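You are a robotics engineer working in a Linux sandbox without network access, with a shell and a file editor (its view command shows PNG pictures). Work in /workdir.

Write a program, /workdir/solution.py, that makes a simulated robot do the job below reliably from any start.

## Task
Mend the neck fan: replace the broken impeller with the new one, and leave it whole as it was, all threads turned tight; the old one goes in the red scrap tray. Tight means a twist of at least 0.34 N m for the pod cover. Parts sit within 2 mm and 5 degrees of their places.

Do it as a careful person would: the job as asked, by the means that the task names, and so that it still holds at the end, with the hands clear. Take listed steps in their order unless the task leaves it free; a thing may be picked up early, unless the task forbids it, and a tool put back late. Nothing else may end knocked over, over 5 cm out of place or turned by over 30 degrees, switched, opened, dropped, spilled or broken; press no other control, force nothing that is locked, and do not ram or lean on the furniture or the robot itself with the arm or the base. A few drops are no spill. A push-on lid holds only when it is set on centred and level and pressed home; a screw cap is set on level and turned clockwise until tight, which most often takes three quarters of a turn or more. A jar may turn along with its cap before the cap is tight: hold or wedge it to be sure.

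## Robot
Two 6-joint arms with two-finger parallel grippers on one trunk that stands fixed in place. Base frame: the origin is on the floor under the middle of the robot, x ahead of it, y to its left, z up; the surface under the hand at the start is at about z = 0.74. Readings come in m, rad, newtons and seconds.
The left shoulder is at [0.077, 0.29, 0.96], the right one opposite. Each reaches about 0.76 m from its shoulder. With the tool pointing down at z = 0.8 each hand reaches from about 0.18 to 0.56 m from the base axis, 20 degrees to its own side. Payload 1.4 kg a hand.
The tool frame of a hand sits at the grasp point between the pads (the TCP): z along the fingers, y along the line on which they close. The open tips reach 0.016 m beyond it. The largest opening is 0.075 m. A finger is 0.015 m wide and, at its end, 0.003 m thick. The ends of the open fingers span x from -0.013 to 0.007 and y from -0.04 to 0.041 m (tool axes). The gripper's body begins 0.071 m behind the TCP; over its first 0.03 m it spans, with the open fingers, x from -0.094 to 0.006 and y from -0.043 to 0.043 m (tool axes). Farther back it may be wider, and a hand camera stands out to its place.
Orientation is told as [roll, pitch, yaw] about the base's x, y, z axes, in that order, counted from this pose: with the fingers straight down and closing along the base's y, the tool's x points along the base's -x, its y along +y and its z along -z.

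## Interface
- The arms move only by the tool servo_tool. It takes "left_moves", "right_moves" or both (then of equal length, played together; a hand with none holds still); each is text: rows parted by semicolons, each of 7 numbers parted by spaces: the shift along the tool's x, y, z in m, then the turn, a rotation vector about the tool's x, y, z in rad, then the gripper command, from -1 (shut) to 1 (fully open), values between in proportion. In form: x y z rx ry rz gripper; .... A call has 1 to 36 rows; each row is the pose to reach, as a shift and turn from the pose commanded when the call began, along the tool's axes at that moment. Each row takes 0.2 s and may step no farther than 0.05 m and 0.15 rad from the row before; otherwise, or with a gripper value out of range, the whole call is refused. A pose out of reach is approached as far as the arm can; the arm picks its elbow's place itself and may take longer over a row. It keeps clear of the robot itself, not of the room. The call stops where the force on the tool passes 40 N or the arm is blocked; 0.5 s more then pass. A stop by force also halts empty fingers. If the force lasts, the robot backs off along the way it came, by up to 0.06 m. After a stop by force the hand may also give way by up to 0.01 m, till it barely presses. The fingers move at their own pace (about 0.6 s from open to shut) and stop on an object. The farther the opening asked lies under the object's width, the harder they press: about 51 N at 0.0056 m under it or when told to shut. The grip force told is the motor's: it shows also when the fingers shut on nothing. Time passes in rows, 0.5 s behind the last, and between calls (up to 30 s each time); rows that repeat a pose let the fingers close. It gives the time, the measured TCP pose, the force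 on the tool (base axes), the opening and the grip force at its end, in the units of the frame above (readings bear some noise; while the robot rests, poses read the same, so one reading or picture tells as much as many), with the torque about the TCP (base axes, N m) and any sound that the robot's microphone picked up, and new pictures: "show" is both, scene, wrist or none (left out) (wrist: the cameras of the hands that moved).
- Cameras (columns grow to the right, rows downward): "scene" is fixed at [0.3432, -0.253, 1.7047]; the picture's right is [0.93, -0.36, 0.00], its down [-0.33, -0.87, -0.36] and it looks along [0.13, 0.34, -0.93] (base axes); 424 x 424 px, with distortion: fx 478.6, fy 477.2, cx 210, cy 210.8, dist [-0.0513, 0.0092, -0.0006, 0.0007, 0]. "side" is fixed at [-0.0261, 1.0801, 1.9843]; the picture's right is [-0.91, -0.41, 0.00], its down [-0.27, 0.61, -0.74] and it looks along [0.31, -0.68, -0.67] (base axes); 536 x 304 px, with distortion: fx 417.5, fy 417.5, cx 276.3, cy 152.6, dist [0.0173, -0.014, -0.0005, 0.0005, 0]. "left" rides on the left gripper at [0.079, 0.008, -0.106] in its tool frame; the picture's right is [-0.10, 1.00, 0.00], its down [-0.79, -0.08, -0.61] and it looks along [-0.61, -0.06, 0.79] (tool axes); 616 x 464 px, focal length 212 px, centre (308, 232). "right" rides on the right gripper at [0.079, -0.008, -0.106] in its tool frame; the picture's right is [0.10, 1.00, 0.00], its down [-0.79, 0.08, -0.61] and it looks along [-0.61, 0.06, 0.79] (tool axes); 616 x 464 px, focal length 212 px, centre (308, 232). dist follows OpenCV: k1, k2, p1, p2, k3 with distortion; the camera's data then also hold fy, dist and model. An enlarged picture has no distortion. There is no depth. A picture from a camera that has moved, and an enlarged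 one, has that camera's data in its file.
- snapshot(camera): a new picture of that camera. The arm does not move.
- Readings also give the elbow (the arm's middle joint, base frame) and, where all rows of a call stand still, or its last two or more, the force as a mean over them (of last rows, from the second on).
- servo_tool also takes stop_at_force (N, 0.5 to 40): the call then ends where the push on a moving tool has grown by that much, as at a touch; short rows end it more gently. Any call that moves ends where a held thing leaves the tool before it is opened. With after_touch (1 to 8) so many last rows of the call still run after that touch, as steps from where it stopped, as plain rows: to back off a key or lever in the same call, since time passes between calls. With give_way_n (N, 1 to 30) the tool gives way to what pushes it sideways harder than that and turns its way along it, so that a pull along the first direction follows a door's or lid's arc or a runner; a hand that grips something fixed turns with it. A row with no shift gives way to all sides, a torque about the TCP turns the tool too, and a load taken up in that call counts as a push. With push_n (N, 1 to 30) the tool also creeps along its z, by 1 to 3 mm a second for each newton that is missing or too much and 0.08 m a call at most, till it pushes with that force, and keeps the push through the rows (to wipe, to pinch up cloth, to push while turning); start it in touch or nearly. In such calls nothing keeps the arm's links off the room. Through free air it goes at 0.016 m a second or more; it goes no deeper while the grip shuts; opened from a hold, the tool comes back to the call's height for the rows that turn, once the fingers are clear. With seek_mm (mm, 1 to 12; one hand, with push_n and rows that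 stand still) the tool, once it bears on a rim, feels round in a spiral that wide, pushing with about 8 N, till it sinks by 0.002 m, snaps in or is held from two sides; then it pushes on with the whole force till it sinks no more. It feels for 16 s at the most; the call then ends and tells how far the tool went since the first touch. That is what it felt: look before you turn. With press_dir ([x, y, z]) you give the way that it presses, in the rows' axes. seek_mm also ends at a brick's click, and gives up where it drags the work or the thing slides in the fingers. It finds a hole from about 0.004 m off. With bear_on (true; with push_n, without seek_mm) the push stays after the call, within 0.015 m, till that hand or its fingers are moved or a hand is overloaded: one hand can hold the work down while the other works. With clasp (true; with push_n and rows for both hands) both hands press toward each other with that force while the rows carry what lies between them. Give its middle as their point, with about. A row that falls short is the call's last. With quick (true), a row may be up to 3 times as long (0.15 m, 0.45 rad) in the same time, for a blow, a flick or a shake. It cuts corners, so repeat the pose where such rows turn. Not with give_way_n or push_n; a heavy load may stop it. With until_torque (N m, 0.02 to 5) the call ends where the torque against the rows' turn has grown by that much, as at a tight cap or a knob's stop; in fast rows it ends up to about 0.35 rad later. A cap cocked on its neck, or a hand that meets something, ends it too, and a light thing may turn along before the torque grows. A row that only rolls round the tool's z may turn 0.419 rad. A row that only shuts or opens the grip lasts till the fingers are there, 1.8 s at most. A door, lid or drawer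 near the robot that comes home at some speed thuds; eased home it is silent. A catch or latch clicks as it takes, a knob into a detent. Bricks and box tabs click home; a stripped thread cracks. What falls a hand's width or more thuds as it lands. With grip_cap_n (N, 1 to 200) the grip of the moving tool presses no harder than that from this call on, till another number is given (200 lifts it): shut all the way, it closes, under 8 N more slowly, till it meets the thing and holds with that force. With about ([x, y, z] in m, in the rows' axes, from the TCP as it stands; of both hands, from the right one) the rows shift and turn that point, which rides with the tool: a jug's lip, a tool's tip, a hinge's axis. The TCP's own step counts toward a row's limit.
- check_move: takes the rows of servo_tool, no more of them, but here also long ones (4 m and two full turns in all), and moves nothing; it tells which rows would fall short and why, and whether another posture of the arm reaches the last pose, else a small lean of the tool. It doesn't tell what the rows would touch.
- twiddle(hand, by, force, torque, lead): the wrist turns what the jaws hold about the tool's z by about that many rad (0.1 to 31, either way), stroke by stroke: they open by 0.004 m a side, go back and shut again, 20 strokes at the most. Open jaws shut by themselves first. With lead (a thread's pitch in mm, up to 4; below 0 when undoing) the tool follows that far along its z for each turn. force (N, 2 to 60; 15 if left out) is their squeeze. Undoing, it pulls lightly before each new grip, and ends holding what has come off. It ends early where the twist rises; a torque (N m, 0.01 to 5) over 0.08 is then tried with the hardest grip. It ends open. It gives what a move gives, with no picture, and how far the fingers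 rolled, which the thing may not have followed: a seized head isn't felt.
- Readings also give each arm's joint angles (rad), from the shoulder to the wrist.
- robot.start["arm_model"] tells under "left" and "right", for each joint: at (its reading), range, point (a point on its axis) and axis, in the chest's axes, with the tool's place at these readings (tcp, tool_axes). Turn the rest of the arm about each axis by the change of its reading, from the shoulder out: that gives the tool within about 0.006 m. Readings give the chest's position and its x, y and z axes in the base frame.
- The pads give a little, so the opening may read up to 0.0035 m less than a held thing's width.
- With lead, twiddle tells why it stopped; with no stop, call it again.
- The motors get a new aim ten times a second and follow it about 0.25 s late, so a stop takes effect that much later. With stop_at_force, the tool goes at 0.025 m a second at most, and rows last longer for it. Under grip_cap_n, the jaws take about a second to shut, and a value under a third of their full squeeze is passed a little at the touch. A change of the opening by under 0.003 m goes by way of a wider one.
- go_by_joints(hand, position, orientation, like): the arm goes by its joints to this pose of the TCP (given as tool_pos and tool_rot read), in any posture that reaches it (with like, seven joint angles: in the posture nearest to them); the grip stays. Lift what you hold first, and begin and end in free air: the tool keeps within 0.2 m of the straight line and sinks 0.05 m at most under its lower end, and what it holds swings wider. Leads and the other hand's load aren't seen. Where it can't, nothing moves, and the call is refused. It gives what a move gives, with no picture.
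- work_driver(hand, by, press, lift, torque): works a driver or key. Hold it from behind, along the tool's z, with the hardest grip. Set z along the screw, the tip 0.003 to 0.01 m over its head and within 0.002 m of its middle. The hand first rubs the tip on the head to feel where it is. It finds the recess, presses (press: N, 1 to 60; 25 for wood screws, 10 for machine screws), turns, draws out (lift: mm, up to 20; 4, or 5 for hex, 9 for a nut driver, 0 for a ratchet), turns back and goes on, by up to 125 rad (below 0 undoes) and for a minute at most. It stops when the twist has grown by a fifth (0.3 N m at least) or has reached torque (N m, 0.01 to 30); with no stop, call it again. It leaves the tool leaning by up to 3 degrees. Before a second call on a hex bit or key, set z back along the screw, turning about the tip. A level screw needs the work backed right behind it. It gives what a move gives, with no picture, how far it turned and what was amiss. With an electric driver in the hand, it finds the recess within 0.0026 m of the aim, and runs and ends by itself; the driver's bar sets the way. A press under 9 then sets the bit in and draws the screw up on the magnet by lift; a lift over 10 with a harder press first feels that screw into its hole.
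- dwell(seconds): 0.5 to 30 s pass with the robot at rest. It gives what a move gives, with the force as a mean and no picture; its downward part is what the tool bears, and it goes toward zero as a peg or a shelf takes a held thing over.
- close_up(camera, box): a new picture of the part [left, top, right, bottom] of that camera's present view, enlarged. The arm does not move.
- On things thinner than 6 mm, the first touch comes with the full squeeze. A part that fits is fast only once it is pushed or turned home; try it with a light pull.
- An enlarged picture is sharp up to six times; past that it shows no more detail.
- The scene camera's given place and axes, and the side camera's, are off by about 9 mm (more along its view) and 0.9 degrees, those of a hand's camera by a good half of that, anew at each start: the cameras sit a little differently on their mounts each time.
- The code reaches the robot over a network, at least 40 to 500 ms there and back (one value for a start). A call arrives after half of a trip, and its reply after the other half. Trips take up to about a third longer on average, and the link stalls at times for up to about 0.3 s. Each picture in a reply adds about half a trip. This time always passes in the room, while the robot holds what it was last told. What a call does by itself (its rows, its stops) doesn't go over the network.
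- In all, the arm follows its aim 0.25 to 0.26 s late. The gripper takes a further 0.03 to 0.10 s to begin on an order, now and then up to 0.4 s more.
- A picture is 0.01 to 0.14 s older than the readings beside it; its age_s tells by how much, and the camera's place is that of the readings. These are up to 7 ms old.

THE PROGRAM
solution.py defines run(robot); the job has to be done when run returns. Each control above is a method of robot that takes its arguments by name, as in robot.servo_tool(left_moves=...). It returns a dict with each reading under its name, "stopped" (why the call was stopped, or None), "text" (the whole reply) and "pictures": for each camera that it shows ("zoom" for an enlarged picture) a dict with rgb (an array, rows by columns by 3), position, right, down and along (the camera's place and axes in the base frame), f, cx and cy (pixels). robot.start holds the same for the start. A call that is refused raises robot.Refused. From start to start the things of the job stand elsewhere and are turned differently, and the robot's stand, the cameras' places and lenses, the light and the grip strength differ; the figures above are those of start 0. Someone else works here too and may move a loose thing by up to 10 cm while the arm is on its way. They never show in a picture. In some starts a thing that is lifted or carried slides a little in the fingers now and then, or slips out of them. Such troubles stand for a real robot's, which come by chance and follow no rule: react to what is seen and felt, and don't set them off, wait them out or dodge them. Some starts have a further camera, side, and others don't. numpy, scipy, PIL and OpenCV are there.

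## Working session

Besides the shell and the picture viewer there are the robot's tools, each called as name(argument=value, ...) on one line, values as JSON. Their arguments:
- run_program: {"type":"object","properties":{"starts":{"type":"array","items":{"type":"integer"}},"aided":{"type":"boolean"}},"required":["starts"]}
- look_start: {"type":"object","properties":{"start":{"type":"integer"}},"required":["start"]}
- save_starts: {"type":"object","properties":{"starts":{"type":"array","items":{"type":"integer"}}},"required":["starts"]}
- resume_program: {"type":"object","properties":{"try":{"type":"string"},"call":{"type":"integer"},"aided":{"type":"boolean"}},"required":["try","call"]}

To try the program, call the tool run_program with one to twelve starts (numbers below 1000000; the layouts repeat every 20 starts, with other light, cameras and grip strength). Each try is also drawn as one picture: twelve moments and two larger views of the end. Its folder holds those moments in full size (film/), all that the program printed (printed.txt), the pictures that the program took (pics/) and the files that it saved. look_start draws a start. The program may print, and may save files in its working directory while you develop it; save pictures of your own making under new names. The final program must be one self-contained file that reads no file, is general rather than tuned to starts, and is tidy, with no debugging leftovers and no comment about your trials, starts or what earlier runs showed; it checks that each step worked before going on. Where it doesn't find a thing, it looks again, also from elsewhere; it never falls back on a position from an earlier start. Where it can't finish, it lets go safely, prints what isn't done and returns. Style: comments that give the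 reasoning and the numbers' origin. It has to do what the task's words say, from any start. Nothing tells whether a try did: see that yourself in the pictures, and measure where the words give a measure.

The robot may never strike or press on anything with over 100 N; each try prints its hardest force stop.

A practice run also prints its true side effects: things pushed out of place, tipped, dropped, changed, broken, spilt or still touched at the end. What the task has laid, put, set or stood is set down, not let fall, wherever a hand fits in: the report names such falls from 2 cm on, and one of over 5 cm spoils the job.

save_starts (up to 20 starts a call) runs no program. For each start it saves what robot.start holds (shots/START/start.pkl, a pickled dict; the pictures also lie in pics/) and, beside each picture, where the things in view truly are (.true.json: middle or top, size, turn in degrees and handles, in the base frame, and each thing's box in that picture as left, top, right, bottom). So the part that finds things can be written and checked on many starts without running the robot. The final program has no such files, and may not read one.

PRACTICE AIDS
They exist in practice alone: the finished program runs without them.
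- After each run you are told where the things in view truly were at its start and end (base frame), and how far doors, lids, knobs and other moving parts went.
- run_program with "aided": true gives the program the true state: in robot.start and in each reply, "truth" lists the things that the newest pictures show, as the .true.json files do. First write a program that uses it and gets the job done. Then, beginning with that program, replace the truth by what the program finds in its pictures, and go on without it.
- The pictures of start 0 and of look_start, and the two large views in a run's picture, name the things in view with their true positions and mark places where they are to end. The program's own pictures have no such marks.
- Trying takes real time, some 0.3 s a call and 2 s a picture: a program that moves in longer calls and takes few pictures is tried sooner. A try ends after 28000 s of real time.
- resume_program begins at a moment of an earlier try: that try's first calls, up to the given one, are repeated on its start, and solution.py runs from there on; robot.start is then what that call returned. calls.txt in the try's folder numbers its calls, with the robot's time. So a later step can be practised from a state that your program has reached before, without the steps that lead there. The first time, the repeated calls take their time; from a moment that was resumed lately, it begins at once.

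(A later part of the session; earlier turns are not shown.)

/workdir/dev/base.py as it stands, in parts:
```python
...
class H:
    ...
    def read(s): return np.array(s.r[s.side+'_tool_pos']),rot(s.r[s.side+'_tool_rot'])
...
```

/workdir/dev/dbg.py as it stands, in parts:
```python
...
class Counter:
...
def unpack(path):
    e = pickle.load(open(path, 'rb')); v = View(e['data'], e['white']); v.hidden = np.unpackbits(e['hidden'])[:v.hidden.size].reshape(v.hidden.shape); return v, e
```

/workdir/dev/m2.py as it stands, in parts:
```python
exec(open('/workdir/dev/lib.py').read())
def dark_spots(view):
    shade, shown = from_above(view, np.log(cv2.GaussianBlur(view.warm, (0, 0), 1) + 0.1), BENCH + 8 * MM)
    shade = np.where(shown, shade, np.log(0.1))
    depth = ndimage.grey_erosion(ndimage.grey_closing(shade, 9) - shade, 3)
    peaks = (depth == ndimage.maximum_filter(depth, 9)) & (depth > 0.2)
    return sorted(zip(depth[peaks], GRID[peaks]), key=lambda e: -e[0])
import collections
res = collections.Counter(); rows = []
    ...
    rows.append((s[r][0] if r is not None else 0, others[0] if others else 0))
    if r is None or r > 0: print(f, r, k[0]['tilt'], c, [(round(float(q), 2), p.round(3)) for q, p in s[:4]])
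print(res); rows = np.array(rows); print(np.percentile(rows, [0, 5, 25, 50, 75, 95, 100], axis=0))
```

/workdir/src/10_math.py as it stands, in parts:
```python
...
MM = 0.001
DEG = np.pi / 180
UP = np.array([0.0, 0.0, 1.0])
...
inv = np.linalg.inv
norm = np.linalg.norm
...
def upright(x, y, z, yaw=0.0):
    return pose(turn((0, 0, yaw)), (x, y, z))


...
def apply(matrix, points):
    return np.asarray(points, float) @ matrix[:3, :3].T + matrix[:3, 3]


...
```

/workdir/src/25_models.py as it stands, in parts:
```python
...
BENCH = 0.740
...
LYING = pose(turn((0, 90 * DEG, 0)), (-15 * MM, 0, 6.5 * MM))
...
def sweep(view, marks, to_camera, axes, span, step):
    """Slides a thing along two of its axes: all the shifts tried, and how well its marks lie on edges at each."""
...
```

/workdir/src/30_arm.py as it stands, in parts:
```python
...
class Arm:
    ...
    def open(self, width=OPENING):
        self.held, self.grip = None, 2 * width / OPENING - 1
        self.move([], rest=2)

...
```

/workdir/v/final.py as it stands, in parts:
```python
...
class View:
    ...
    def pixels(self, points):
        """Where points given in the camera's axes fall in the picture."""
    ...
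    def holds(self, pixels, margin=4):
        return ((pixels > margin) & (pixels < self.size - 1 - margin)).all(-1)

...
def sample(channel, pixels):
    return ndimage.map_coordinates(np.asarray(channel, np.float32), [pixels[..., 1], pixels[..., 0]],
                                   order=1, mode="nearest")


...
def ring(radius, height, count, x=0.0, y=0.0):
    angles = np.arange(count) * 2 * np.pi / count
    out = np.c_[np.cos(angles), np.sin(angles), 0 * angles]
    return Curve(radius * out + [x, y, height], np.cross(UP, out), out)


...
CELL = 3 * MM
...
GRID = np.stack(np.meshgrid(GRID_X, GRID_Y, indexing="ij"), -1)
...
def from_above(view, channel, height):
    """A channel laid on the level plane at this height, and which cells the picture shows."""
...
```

```bash
cd /workdir; python3 - <<'E'
s=open('dev/m2.py').read()
a=s.index('def dark_spots'); b=s.index('import collections')
s=s[:a]+'''def dark_spots(view):
    light, shown = from_above(view, cv2.GaussianBlur(view.even.max(2), (0, 0), 1), BENCH + 8 * MM)
    depth = ndimage.grey_erosion(shown * np.log((ndimage.grey_closing(light, 9) + 0.1) / (light + 0.1)), 3)
    depth = ndimage.gaussian_filter(depth, 0.7) * (norm(GRID - (0.4, 0), axis=2) < 0.35)
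    peaks = (depth == ndimage.maximum_filter(depth, 9)) & (depth > 0.15)
    return sorted(zip(depth[peaks], GRID[peaks]), key=lambda e: -e[0])
'''+s[b:]
s=s.replace("if r is None or r > 0: print","px = v.pixels(apply(inv(v.camera), c))\n    if r is None or r > 1: print(px.round(), end=' ')\n    if r is None or r > 1: print")
open('dev/m2.py','w').write(s)
E
python3 dev/m2.py | sed 's/array//g; s/runs.//' | cut -c1-230 | tail -70
```

```text
[363. 163.] 034_start134/d/094_tray.pkl 2 0 [ 0.41 -0.1   0.75] [(0.65, ([0.41, 0.01])), (0.63, ([ 0.32, -0.02])), (0.54, ([ 0.41, -0.09])), (0.52, ([0.44, 0.09]))]
[396. 195.] 034_start135/d/113_tray.pkl 3 0 [0.41 0.05 0.75] [(0.67, ([0.4 , 0.15])), (0.66, ([ 0.4 , -0.25])), (0.6, ([ 0.32, -0.25])), (0.57, ([0.39, 0.04]))]
[459.  77.] 034_start136/d/096_tray.pkl None 0 [0.43 0.03 0.75] [(0.72, ([0.41, 0.  ])), (0.64, ([ 0.49, -0.33])), (0.64, ([0.49, 0.08])), (0.6, ([0.4 , 0.04]))]
[453.  82.] 034_start136/d/118_tray.pkl 35 0 [0.43 0.03 0.75] [(0.75, ([0.41, 0.  ])), (0.64, ([0.4 , 0.04])), (0.6, ([ 0.5 , -0.33])), (0.53, ([ 0.72, -0.03]))]
[405. 106.] 034_start138/d/096_tray.pkl 2 0 [ 0.43 -0.15  0.75] [(0.74, ([ 0.46, -0.05])), (0.67, ([ 0.37, -0.12])), (0.61, ([ 0.43, -0.15])), (0.56, ([ 0.36, -0.16]))]
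[407. 107.] 034_start138/d/115_tray.pkl 2 0 [ 0.43 -0.15  0.75] [(0.67, ([ 0.37, -0.12])), (0.65, ([ 0.44, -0.05])), (0.58, ([ 0.43, -0.15])), (0.57, ([0.48, 0.03]))]
[355. 127.] 034_start139/d/100_tray.pkl 2 0 [0.42 0.05 0.75] [(0.68, ([ 0.47, -0.27])), (0.61, ([0.47, 0.15])), (0.55, ([0.42, 0.04])), (0.5, ([0.24, 0.18]))]
[365.  77.] 035_start140/d/096_tray.pkl 2 0 [ 0.44 -0.    0.75] [(0.66, ([0.45, 0.11])), (0.63, ([0.36, 0.07])), (0.56, ([0.42, 0.  ])), (0.54, ([0.47, 0.19]))]
[359.  82.] 035_start140/d/116_tray.pkl 2 0 [ 0.44 -0.    0.75] [(0.64, ([0.35, 0.07])), (0.61, ([ 0.59, -0.04])), (0.56, ([0.42, 0.01])), (0.53, ([0.45, 0.11]))]
[366. 132.] 035_start141/d/096_tray.pkl 2 0 [ 0.46 -0.1   0.75] [(0.65, ([ 0.45, -0.  ])), (0.62, ([ 0.35, -0.08])), (0.58, ([ 0.44, -0.1 ])), (0.48, ([0.47, 0.08]))]
[365. 131.] 035_start141/d/118_tray.pkl 2 0 [ 0.46 -0.1   0.75] [(0.62, ([ 0.35, -0.08])), (0.58, ([ 0.43, -0.  ])), (0.55, ([ 0.44, -0.1 ])), (0.54, ([ 0.54, -0.19]))]
[403.  74.] 035_start144/d/121_tray.pkl 2 0 [ 0.38 -0.02  0.75] [(0.61, ([0.47, 0.05])), (0.58, ([0.37, 0.01])), (0.53, ([ 0.38, -0.03])), (0.47, ([0.49, 0.13]))]
[377. 159.] 035_start147/d/100_tray.pkl None 0 [ 0.49 -0.06  0.75] [(0.68, ([0.49, 0.04])), (0.64, ([ 0.46, -0.07])), (0.63, ([0.4, 0.1])), (0.63, ([ 0.72, -0.06]))]
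[375. 159.] 035_start147/d/125_tray.pkl None 0 [ 0.49 -0.06  0.75] [(0.61, ([ 0.38, -0.02])), (0.61, ([0.4, 0.1])), (0.59, ([ 0.46, -0.07])), (0.59, ([ 0.74, -0.05]))]
[252. 180.] 035_start150/d/146_likely.pkl 2 0 [ 0.49 -0.17  0.75] [(0.48, ([0.27, 0.11])), (0.48, ([0.27, 0.08])), (0.47, ([ 0.49, -0.15])), (0.46, ([0.27, 0.03]))]
[383. 113.] 035_start151/d/145_tray.pkl 2 0 [0.46 0.   0.75] [(0.61, ([ 0.46, -0.33])), (0.57, ([0.37, 0.06])), (0.54, ([ 0.46, -0.01])), (0.51, ([0.45, 0.09]))]
[399. -22.] 036_start153/d/125_tray.pkl None 0 [0.38 0.1  0.75] [(0.56, ([ 0.34, -0.25])), (0.55, ([0.5 , 0.13])), (0.54, ([0.41, 0.1 ])), (0.48, ([ 0.42, -0.31]))]
[312. 144.] 036_start153/d/226_likely.pkl 3 0 [0.4  0.11 0.75] [(0.46, ([ 0.34, -0.27])), (0.44, ([ 0.74, -0.04])), (0.44, ([ 0.54, -0.04])), (0.43, ([0.41, 0.1 ]))]
[285. -57.] 036_start153/d/237_likely.pkl None 90 [0.33 0.13 0.75] [(0.53, ([ 0.74, -0.04])), (0.44, ([ 0.39, -0.33])), (0.42, ([ 0.48, -0.34])), (0.39, ([ 0.39, -0.26]))]
[119. -14.] 036_start153/d/259_likely.pkl 2 90 [0.33 0.13 0.75] [(0.43, ([ 0.73, -0.04])), (0.42, ([ 0.54, -0.03])), (0.38, ([0.34, 0.13])), (0.36, ([0.48, 0.09]))]
[ 432. -121.] 036_start153/d/264_likely.pkl None 90 [0.33 0.13 0.75] [(0.51, ([ 0.34, -0.24])), (0.49, ([ 0.4 , -0.25])), (0.47, ([ 0.49, -0.31])), (0.47, ([0.49, 0.14]))]
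[284. -59.] 036_start153/d/280_likely.pkl None 90 [0.33 0.13 0.75] [(0.53, ([ 0.75, -0.04])), (0.45, ([ 0.39, -0.34])), (0.44, ([ 0.48, -0.34])), (0.39, ([ 0.39, -0.26]))]
[412.  23.] 036_start153/d/288_likely.pkl None 90 [0.33 0.13 0.75] [(0.65, ([0.35, 0.12])), (0.43, ([0.38, 0.13])), (0.43, ([0.47, 0.08])), (0.42, ([ 0.58, -0.05]))]
[121. -16.] 036_start153/d/300_likely.pkl 2 90 [0.33 0.13 0.75] [(0.48, ([0.48, 0.1 ])), (0.46, ([ 0.73, -0.04])), (0.4, ([0.34, 0.13])), (0.37, ([ 0.55, -0.06]))]
[ 435. -118.] 036_start153/d/303_likely.pkl None 90 [0.33 0.13 0.75] [(0.52, ([ 0.34, -0.24])), (0.48, ([ 0.4 , -0.24])), (0.47, ([0.5 , 0.13])), (0.46, ([ 0.5 , -0.31]))]
[284. -62.] 036_start153/d/319_likely.pkl None 90 [0.33 0.13 0.75] [(0.52, ([ 0.74, -0.04])), (0.47, ([ 0.39, -0.33])), (0.45, ([ 0.48, -0.34])), (0.41, ([ 0.41, -0.26]))]
[ 437. -128.] 036_start153/d/344_likely.pkl None 90 [0.33 0.13 0.75] [(0.54, ([ 0.41, -0.31])), (0.51, ([ 0.4 , -0.24])), (0.5, ([ 0.5 , -0.31])), (0.49, ([ 0.34, -0.24]))]
[362. 167.] 036_start154/d/136_tray.pkl 2 0 [ 0.42 -0.1   0.75] [(0.63, ([ 0.32, -0.03])), (0.61, ([0.41, 0.  ])), (0.51, ([ 0.42, -0.1 ])), (0.46, ([0.43, 0.08]))]
[388. 172.] 036_start155/d/129_tray.pkl 4 0 [0.4  0.05 0.75] [(0.61, ([ 0.42, -0.22])), (0.58, ([ 0.5 , -0.31])), (0.56, ([ 0.42, -0.33])), (0.56, ([ 0.34, -0.22]))]
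[263. 173.] 036_start155/d/150_likely.pkl None 0 [0.4  0.05 0.75] [(0.65, ([ 0.71, -0.06])), (0.57, ([0.7 , 0.01])), (0.56, ([ 0.73, -0.  ])), (0.56, ([ 0.74, -0.08]))]
[230.  96.] 036_start155/d/156_likely.pkl None 0 [0.4  0.05 0.75] [(0.62, ([0.7 , 0.01])), (0.61, ([0.41, 0.08])), (0.59, ([ 0.73, -0.  ])), (0.52, ([ 0.42, -0.29]))]
[159. 174.] 036_start155/d/162_likely.pkl None 0 [0.4  0.05 0.75] [(0.79, ([0.41, 0.08])), (0.44, ([ 0.42, -0.07])), (0.36, ([0.61, 0.23])), (0.36, ([0.45, 0.28]))]
[343. 145.] 036_start155/d/168_likely.pkl 50 0 [0.4  0.05 0.75] [(0.87, ([ 0.15, -0.14])), (0.86, ([ 0.15, -0.19])), (0.86, ([ 0.15, -0.24])), (0.85, ([ 0.15, -0.21]))]
[284. 216.] 036_start155/d/174_likely.pkl None 0 [0.4  0.05 0.75] [(0.58, ([ 0.15, -0.14])), (0.58, ([ 0.15, -0.23])), (0.57, ([ 0.15, -0.17])), (0.55, ([ 0.28, -0.22]))]
[85. 96.] 036_start155/d/180_likely.pkl None 0 [0.4  0.05 0.75] [(0.84, ([0.41, 0.08])), (0.72, ([ 0.72, -0.02])), (0.7, ([ 0.73, -0.09])), (0.66, ([0.7, 0. ]))]
[335.  81.] 036_start155/d/186_likely.pkl 35 0 [0.4  0.05 0.75] [(0.64, ([ 0.28, -0.31])), (0.59, ([ 0.35, -0.27])), (0.59, ([0.42, 0.08])), (0.58, ([ 0.43, -0.27]))]
[263. 173.] 036_start155/d/194_likely.pkl None 0 [0.4  0.05 0.75] [(0.62, ([ 0.71, -0.06])), (0.59, ([ 0.73, -0.  ])), (0.57, ([ 0.74, -0.08])), (0.56, ([0.7 , 0.01]))]
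[231.  97.] 036_start155/d/200_likely.pkl None 0 [0.4  0.05 0.75] [(0.63, ([0.7 , 0.01])), (0.57, ([ 0.73, -0.  ])), (0.57, ([0.41, 0.08])), (0.51, ([ 0.42, -0.3 ]))]
[161. 174.] 036_start155/d/206_likely.pkl None 0 [0.4  0.05 0.75] [(0.78, ([0.41, 0.08])), (0.5, ([ 0.41, -0.08])), (0.39, ([0.61, 0.24])), (0.35, ([0.33, 0.16]))]
[343. 143.] 036_start155/d/212_likely.pkl None 0 [0.4  0.05 0.75] [(0.84, ([ 0.15, -0.16])), (0.84, ([ 0.15, -0.24])), (0.83, ([ 0.15, -0.14])), (0.82, ([ 0.15, -0.22]))]
[283. 217.] 036_start155/d/218_likely.pkl None 0 [0.4  0.05 0.75] [(0.6, ([ 0.15, -0.15])), (0.59, ([ 0.15, -0.18])), (0.58, ([ 0.15, -0.23])), (0.56, ([0.7 , 0.01]))]
[85. 96.] 036_start155/d/224_likely.pkl None 0 [0.4  0.05 0.75] [(0.81, ([0.41, 0.08])), (0.7, ([ 0.72, -0.02])), (0.68, ([0.7, 0. ])), (0.66, ([ 0.73, -0.09]))]
[334.  80.] 036_start155/d/229_likely.pkl 39 0 [0.4  0.05 0.75] [(0.64, ([ 0.28, -0.32])), (0.61, ([ 0.35, -0.27])), (0.59, ([0.42, 0.08])), (0.58, ([ 0.28, -0.21]))]
[263. 173.] 036_start155/d/237_likely.pkl None 0 [0.4  0.05 0.75] [(0.63, ([ 0.72, -0.06])), (0.59, ([0.7 , 0.01])), (0.59, ([ 0.73, -0.  ])), (0.53, ([ 0.74, -0.08]))]
[231.  98.] 036_start155/d/243_likely.pkl None 0 [0.4  0.05 0.75] [(0.59, ([0.7 , 0.01])), (0.59, ([ 0.73, -0.  ])), (0.58, ([0.41, 0.08])), (0.5, ([ 0.42, -0.29]))]
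[160. 174.] 036_start155/d/249_likely.pkl None 0 [0.4  0.05 0.75] [(0.81, ([0.41, 0.08])), (0.49, ([ 0.41, -0.08])), (0.43, ([ 0.43, -0.07])), (0.39, ([0.61, 0.24]))]
[343. 144.] 036_start155/d/255_likely.pkl 48 0 [0.4  0.05 0.75] [(0.76, ([ 0.15, -0.24])), (0.75, ([ 0.15, -0.2 ])), (0.75, ([ 0.15, -0.16])), (0.59, ([ 0.28, -0.32]))]
[283. 217.] 036_start155/d/261_likely.pkl None 0 [0.4  0.05 0.75] [(0.62, ([ 0.15, -0.14])), (0.61, ([ 0.15, -0.18])), (0.6, ([ 0.15, -0.23])), (0.56, ([ 0.28, -0.22]))]
[86. 98.] 036_start155/d/267_likely.pkl None 0 [0.4  0.05 0.75] [(0.82, ([0.41, 0.08])), (0.7, ([ 0.72, -0.02])), (0.69, ([0.7, 0. ])), (0.67, ([ 0.73, -0.09]))]
[334.  80.] 036_start155/d/273_likely.pkl 33 0 [0.4  0.05 0.75] [(0.61, ([ 0.43, -0.27])), (0.59, ([ 0.34, -0.32])), (0.59, ([0.42, 0.08])), (0.53, ([ 0.34, -0.21]))]
[299. 163.] 039_start141/d/170_likely.pkl 5 90 [ 0.46 -0.09  0.75] [(0.43, ([ 0.54, -0.19])), (0.43, ([0.45, 0.15])), (0.43, ([ 0.46, -0.  ])), (0.4, ([0.47, 0.08]))]
[320.  84.] 039_start141/d/180_likely.pkl 4 90 [ 0.46 -0.09  0.75] [(0.47, ([0.48, 0.08])), (0.45, ([ 0.54, -0.19])), (0.41, ([0.48, 0.13])), (0.4, ([ 0.45, -0.  ]))]
[303. 159.] 039_start141/d/202_likely.pkl 2 90 [ 0.46 -0.13  0.75] [(0.57, ([ 0.45, -0.  ])), (0.5, ([0.47, 0.08])), (0.49, ([ 0.45, -0.13])), (0.44, ([ 0.54, -0.19]))]
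[206. 122.] 039_start141/d/225_likely.pkl 5 90 [ 0.46 -0.13  0.75] [(0.54, ([0.21, 0.15])), (0.52, ([0.21, 0.21])), (0.52, ([0.21, 0.18])), (0.49, ([0.21, 0.27]))]
[246. 145.] 039_start141/d/238_likely.pkl 6 90 [ 0.46 -0.13  0.75] [(0.53, ([0.23, 0.09])), (0.52, ([0.23, 0.21])), (0.51, ([0.23, 0.18])), (0.51, ([0.23, 0.12]))]
[311.  80.] 039_start141/d/603_likely.pkl 2 90 [ 0.45 -0.11  0.75] [(0.54, ([ 0.55, -0.19])), (0.49, ([0.48, 0.08])), (0.46, ([ 0.44, -0.1 ])), (0.43, ([ 0.45, -0.  ]))]
[193. 112.] 039_start141/d/613_likely.pkl 4 90 [ 0.45 -0.11  0.75] [(0.53, ([0.21, 0.18])), (0.53, ([ 0.55, -0.19])), (0.52, ([0.2 , 0.27])), (0.5, ([0.2 , 0.21]))]
[315.  81.] 039_start141/d/665_likely.pkl 3 90 [ 0.45 -0.11  0.75] [(0.58, ([ 0.55, -0.19])), (0.51, ([0.48, 0.08])), (0.47, ([ 0.45, -0.  ])), (0.46, ([ 0.44, -0.1 ]))]
[293. 160.] 039_start141/d/681_likely.pkl 2 90 [ 0.45 -0.11  0.75] [(0.52, ([ 0.55, -0.19])), (0.47, ([ 0.46, -0.  ])), (0.47, ([ 0.44, -0.1 ])), (0.44, ([ 0.44, -0.06]))]
[317.  86.] 039_start141/d/691_likely.pkl 2 90 [ 0.45 -0.11  0.75] [(0.53, ([ 0.55, -0.19])), (0.51, ([0.48, 0.08])), (0.45, ([ 0.44, -0.11])), (0.43, ([ 0.45, -0.  ]))]
[313.  82.] 039_start141/d/747_likely.pkl 3 90 [ 0.45 -0.11  0.75] [(0.61, ([ 0.55, -0.19])), (0.46, ([0.48, 0.08])), (0.45, ([0.48, 0.13])), (0.45, ([ 0.44, -0.11]))]
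[197. 117.] 039_start141/d/757_likely.pkl 2 90 [ 0.45 -0.11  0.75] [(0.6, ([0.2 , 0.18])), (0.57, ([0.2 , 0.15])), (0.54, ([ 0.44, -0.1 ])), (0.53, ([0.2 , 0.21]))]
Counter({(False, 0): 93, (False, 1): 63, (False, None): 58, (False, 2): 44, (True, 0): 26, (False, 3): 10, (True, 1): 8, (True, None): 7, (True, 2): 7, (False, 4): 5, (False, 35): 3, (True, 5): 2, (True, 4): 2, (True, 3): 2, (Fals
[[0.   0.36]
 [0.   0.45]
 [0.45 0.51]
 [0.55 0.59]
 [0.59 0.64]
 [0.67 0.78]
 [0.79 0.92]]
```

```bash
cd /workdir; cat > dev/m2.py <<'E'
exec(open('/workdir/dev/lib.py').read())
def likely(view, marks, yaws):
    found = []
    for x, y, yaw in product(np.arange(0.24, 0.72, 0.06), np.arange(-0.42, 0.43, 0.06), yaws):
        middle = upright(x, y, BENCH, yaw)
        to_camera = inv(view.camera) @ middle
        if 0.08 < to_camera[2, 3] and norm(to_camera[:3, 3]) < 0.6 and view.holds(view.pixels(to_camera[:3, 3]), -20):
            shifts, scores = sweep(view, marks, to_camera, (0, 1), 0.039, 1.5 * MM)
            found.append((scores.max(), apply(middle, shifts[scores.argmax()]), yaw))
    return sorted(found, key=lambda entry: -entry[0])
def dark_spots(view):
    dark, shown = from_above(view, view.even.max(2) < 0.5, BENCH + 8 * MM)
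    bench = from_above(view, view.plain & (view.even.max(2) > 0.55) | view.brown, BENCH + 8 * MM)[0]
    r = norm(np.mgrid[-8:9, -8:9], axis=0) * CELL
    f = lambda a, k: cv2.filter2D(np.float32(a), -1, np.float32(k / k.sum()))
    depth = f(dark, r < 6.5 * MM) * f(bench, (r > 16 * MM) & (r < 23 * MM)) ** 2
    peaks = (depth == ndimage.maximum_filter(depth, 9)) & (depth > 0.15)
    return sorted(zip(depth[peaks], GRID[peaks]), key=lambda e: -e[0])
import collections
res = collections.Counter(); rows = []
for f in sorted(glob.glob('runs/0[23]*/d/*_likely.pkl') + glob.glob('runs/0[23]*/d/*_tray.pkl')):
    v, e = unpack(f)
    k = [t for t in (e['truth'] or []) if t['name'] == 'retaining knob' and 'centre' in t]
    if not k or k[0]['centre'][2] > 0.76 or k[0]['tilt'] < 45: continue
    c = np.array(k[0]['centre'])
    px = v.pixels(apply(inv(v.camera), c))
    if not v.holds(px, 8): continue
    out = []
    for s in (dark_spots(v), likely(v, lying_knob_marks, np.arange(0, 180, 30) * DEG)):
        d = [norm(p[1][:2] - c[:2]) for p in s]
        r = next((i for i, x in enumerate(d) if x < 0.03), None)
        others = [q[0] for i, q in enumerate(s) if d[i] > 0.03]
        out += [r, round(float(s[r][0]), 2) if r is not None else 0, round(float(others[0]), 2) if others else 0, '|']
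    print(f, *out, flush=True)
E
time python3 dev/m2.py | sed 's/array//g; s/runs.//' | cut -c1-230 | tail -70
```

```text
036_start153/d/231_likely.pkl 0 0.93 0.53 | 0 0.59 0.56 |
036_start153/d/243_likely.pkl 0 0.75 0.38 | 0 0.57 0.38 |
036_start153/d/247_likely.pkl 0 0.75 0.5 | 0 0.63 0.57 |
036_start153/d/253_likely.pkl 0 0.94 0.36 | 0 0.62 0.5 |
036_start153/d/274_likely.pkl 0 0.91 0.54 | 0 0.59 0.57 |
036_start153/d/286_likely.pkl 0 1.0 0.44 | 0 0.58 0.41 |
036_start153/d/288_likely.pkl 0 0.86 0.48 | 0 0.66 0.58 |
036_start153/d/294_likely.pkl 0 0.92 0.23 | 0 0.65 0.51 |
036_start153/d/313_likely.pkl 0 0.62 0.51 | 0 0.6 0.55 |
036_start153/d/325_likely.pkl 0 0.97 0.42 | 0 0.6 0.4 |
036_start153/d/328_likely.pkl 0 1.0 0.58 | 0 0.65 0.59 |
036_start153/d/334_likely.pkl 0 0.94 0.39 | 0 0.65 0.5 |
039_start141/d/170_likely.pkl 0 0.69 0.57 | 0 0.72 0.48 |
039_start141/d/180_likely.pkl 1 0.63 0.73 | 0 0.75 0.44 |
039_start141/d/202_likely.pkl 0 0.73 0.48 | 0 0.65 0.54 |
039_start141/d/212_likely.pkl 0 0.88 0.56 | 0 0.55 0.45 |
039_start141/d/225_likely.pkl 3 0.48 0.62 | 0 0.63 0.42 |
039_start141/d/238_likely.pkl 0 0.67 0.58 | 0 0.72 0.4 |
039_start141/d/248_likely.pkl 0 0.92 0.58 | 0 0.71 0.39 |
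039_start141/d/262_likely.pkl 0 0.76 0.55 | 0 0.73 0.44 |
039_start141/d/327_likely.pkl 0 0.73 0.6 | 0 0.76 0.49 |
039_start141/d/393_likely.pkl 0 1.0 0.59 | 0 0.72 0.54 |
039_start141/d/403_likely.pkl 0 0.9 0.56 | 0 0.73 0.39 |
039_start141/d/427_likely.pkl 0 1.0 0.63 | 0 0.73 0.41 |
039_start141/d/437_likely.pkl 0 1.0 0.59 | 0 0.67 0.43 |
039_start141/d/453_likely.pkl 0 1.0 0.56 | 0 0.72 0.55 |
039_start141/d/463_likely.pkl 0 0.98 0.64 | 0 0.63 0.41 |
039_start141/d/476_likely.pkl 0 0.7 0.67 | 0 0.77 0.42 |
039_start141/d/490_likely.pkl 0 1.0 0.55 | 0 0.79 0.44 |
039_start141/d/500_likely.pkl 0 1.0 0.56 | 0 0.79 0.39 |
039_start141/d/514_likely.pkl 0 0.97 0.82 | 0 0.77 0.4 |
039_start141/d/593_likely.pkl 1 0.61 0.68 | 0 0.63 0.45 |
039_start141/d/603_likely.pkl 0 0.69 0.64 | 0 0.55 0.41 |
039_start141/d/613_likely.pkl 0 0.85 0.65 | 0 0.7 0.41 |
039_start141/d/623_likely.pkl 0 0.71 0.54 | 0 0.64 0.41 |
039_start141/d/655_likely.pkl 0 0.64 0.64 | 0 0.62 0.55 |
039_start141/d/665_likely.pkl 0 0.7 0.58 | 0 0.53 0.38 |
039_start141/d/681_likely.pkl 0 0.65 0.51 | 0 0.61 0.55 |
039_start141/d/691_likely.pkl 0 0.67 0.6 | 0 0.6 0.4 |
039_start141/d/701_likely.pkl 0 0.85 0.77 | 0 0.67 0.39 |
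039_start141/d/714_likely.pkl 0 0.65 0.55 | 0 0.64 0.38 |
039_start141/d/737_likely.pkl 0 0.65 0.54 | 0 0.64 0.5 |
039_start141/d/747_likely.pkl 0 0.67 0.62 | 0 0.52 0.38 |
039_start141/d/757_likely.pkl 0 0.9 0.71 | 0 0.69 0.44 |
039_start141/d/765_likely.pkl 0 0.66 0.58 | 0 0.65 0.43 |
039_start141/d/775_likely.pkl 0 0.86 0.56 | 0 0.61 0.42 |
real	2m38.670s
user	2m38.090s
sys	0m0.724s
```

```bash
cd /workdir; cat > dev/m3.py <<'E'
exec(open('/workdir/dev/lib.py').read())
import re
ims = []
for l in open('runs/039_start141/log.txt'):
    w = l.split('||')[0].split()
    if ('fallen knob [' in l or w[2] == 'lying'):
        sh = float(w[-1] if w[2] == 'lying' else w[-2])
        if sh < 0.66: continue
        f = 'runs/039_start141/d/%s_%s.pkl' % (w[0], 'lying' if w[2] == 'lying' else 'locate')
        v, e = unpack(f)
        K = inv(v.camera) @ e['place'] @ LYING
        eye = inv(K)[:3, 3]
        z = 0 if eye[2] < 10 * MM else 21 * MM
        facing = abs(eye[2] - z) / norm(eye - z * UP)
        val = [np.mean(sample(v.grey, v.pixels(apply(K, ring(r * MM, z, 24).points)))) for r in (0.8, 1.6, 2.4, 3.2, 4.0, 4.7)]
        print(w[0], w[2], 'fit says near end is', 'bottom' if z == 0 else 'top', 'facing %.2f' % facing, np.array(val) / val[-1], '%.2f' % val[-1])
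        c = v.pixels(apply(K, z * UP)).astype(int); h = int(0.012 * v.focal[0] / K[2, 3])
        im = cv2.resize(cv2.getRectSubPix((v.rgb[..., ::-1] * 3).clip(0, 255).astype(np.uint8), (2 * h, 2 * h), (float(c[0]), float(c[1]))), (150, 150))
        cv2.putText(im, w[0], (2, 12), 0, .45, (0, 0, 255)); ims.append(im)
while len(ims) % 12: ims.append(ims[0] * 0)
cv2.imwrite('v/a.png', np.vstack([np.hstack(ims[k:k + 12]) for k in range(0, len(ims), 12)]))
E
python3 dev/m3.py
```

```text
182 lying fit says near end is bottom facing 0.19 [0.55 0.52 0.49 0.51 0.92 1.  ] 0.27
184 locate fit says near end is bottom facing 0.66 [0.7  0.68 0.69 0.74 1.03 1.  ] 0.18
186 locate fit says near end is bottom facing 0.70 [0.76 0.74 0.74 0.77 1.03 1.  ] 0.18
188 locate fit says near end is bottom facing 0.68 [0.81 0.79 0.76 0.8  0.97 1.  ] 0.19
190 locate fit says near end is bottom facing 0.68 [0.82 0.78 0.76 0.79 1.   1.  ] 0.19
264 lying fit says near end is top facing 0.66 [1.04 1.03 1.04 1.03 1.02 1.  ] 0.20
270 locate fit says near end is top facing 0.80 [1.03 1.01 1.01 1.01 1.01 1.  ] 0.19
272 locate fit says near end is top facing 0.85 [0.99 1.   1.   1.01 1.   1.  ] 0.18
274 locate fit says near end is top facing 0.85 [1.   1.   1.   1.   1.01 1.  ] 0.19
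276 locate fit says near end is top facing 0.85 [1.   1.01 1.01 1.01 1.02 1.  ] 0.16
278 locate fit says near end is top facing 0.90 [1.03 1.02 1.02 1.03 1.01 1.  ] 0.16
333 lying fit says near end is top facing 0.32 [1.07 1.07 1.06 1.06 1.05 1.  ] 0.21
335 locate fit says near end is top facing 0.89 [1.02 1.01 1.01 1.01 1.01 1.  ] 0.17
337 locate fit says near end is top facing 0.93 [1.05 1.04 1.03 1.02 1.02 1.  ] 0.16
339 locate fit says near end is top facing 0.93 [1.05 1.03 1.02 1.01 1.01 1.  ] 0.17
341 locate fit says near end is top facing 0.96 [1.   1.   1.01 1.01 1.01 1.  ] 0.15
407 lying fit says near end is bottom facing 0.14 [0.95 0.89 0.81 0.78 0.99 1.  ] 0.33
409 locate fit says near end is bottom facing 0.61 [1.42 1.13 0.98 0.95 1.02 1.  ] 0.23
411 locate fit says near end is bottom facing 0.68 [1.3  1.09 0.99 0.97 1.01 1.  ] 0.23
413 locate fit says near end is bottom facing 0.69 [1.28 1.1  0.99 0.97 1.01 1.  ] 0.20
415 locate fit says near end is bottom facing 0.68 [1.29 1.1  0.99 0.96 1.01 1.  ] 0.21
417 locate fit says near end is bottom facing 0.73 [1.16 1.06 1.   0.98 1.   1.  ] 0.22
445 lying fit says near end is bottom facing 0.05 [0.96 0.92 0.92 0.95 0.95 1.  ] 0.39
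516 lying fit says near end is top facing 0.64 [2.07 1.49 1.25 0.85 0.88 1.  ] 0.17
523 locate fit says near end is top facing 0.86 [1.11 1.03 1.   0.86 0.87 1.  ] 0.17
525 locate fit says near end is top facing 0.92 [0.77 0.87 0.87 0.86 0.95 1.  ] 0.15
527 locate fit says near end is top facing 0.92 [0.78 0.87 0.85 0.83 0.94 1.  ] 0.13
529 locate fit says near end is top facing 0.92 [0.73 0.81 0.81 0.85 0.94 1.  ] 0.15
531 locate fit says near end is top facing 0.92 [0.78 0.81 0.85 0.85 0.96 1.  ] 0.14
533 locate fit says near end is top facing 0.96 [0.56 0.69 0.65 0.81 0.96 1.  ] 0.14
631 lying fit says near end is top facing 0.00 [0.93 0.87 0.94 0.96 0.97 1.  ] 0.51
673 lying fit says near end is bottom facing 0.11 [0.42 0.42 0.46 0.54 0.9  1.  ] 0.33
722 lying fit says near end is top facing 0.00 [0.88 0.94 0.93 0.97 0.94 1.  ] 0.48
728 locate fit says near end is top facing 0.81 [0.5  0.49 0.49 0.49 0.72 1.  ] 0.38
783 locate fit says near end is top facing 0.90 [0.67 0.76 0.78 0.76 0.96 1.  ] 0.16
785 locate fit says near end is top facing 0.93 [0.69 0.74 0.77 0.77 0.93 1.  ] 0.14
787 locate fit says near end is top facing 0.93 [0.72 0.74 0.79 0.78 0.93 1.  ] 0.14
789 locate fit says near end is top facing 0.96 [0.55 0.67 0.62 0.74 0.92 1.  ] 0.15
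```

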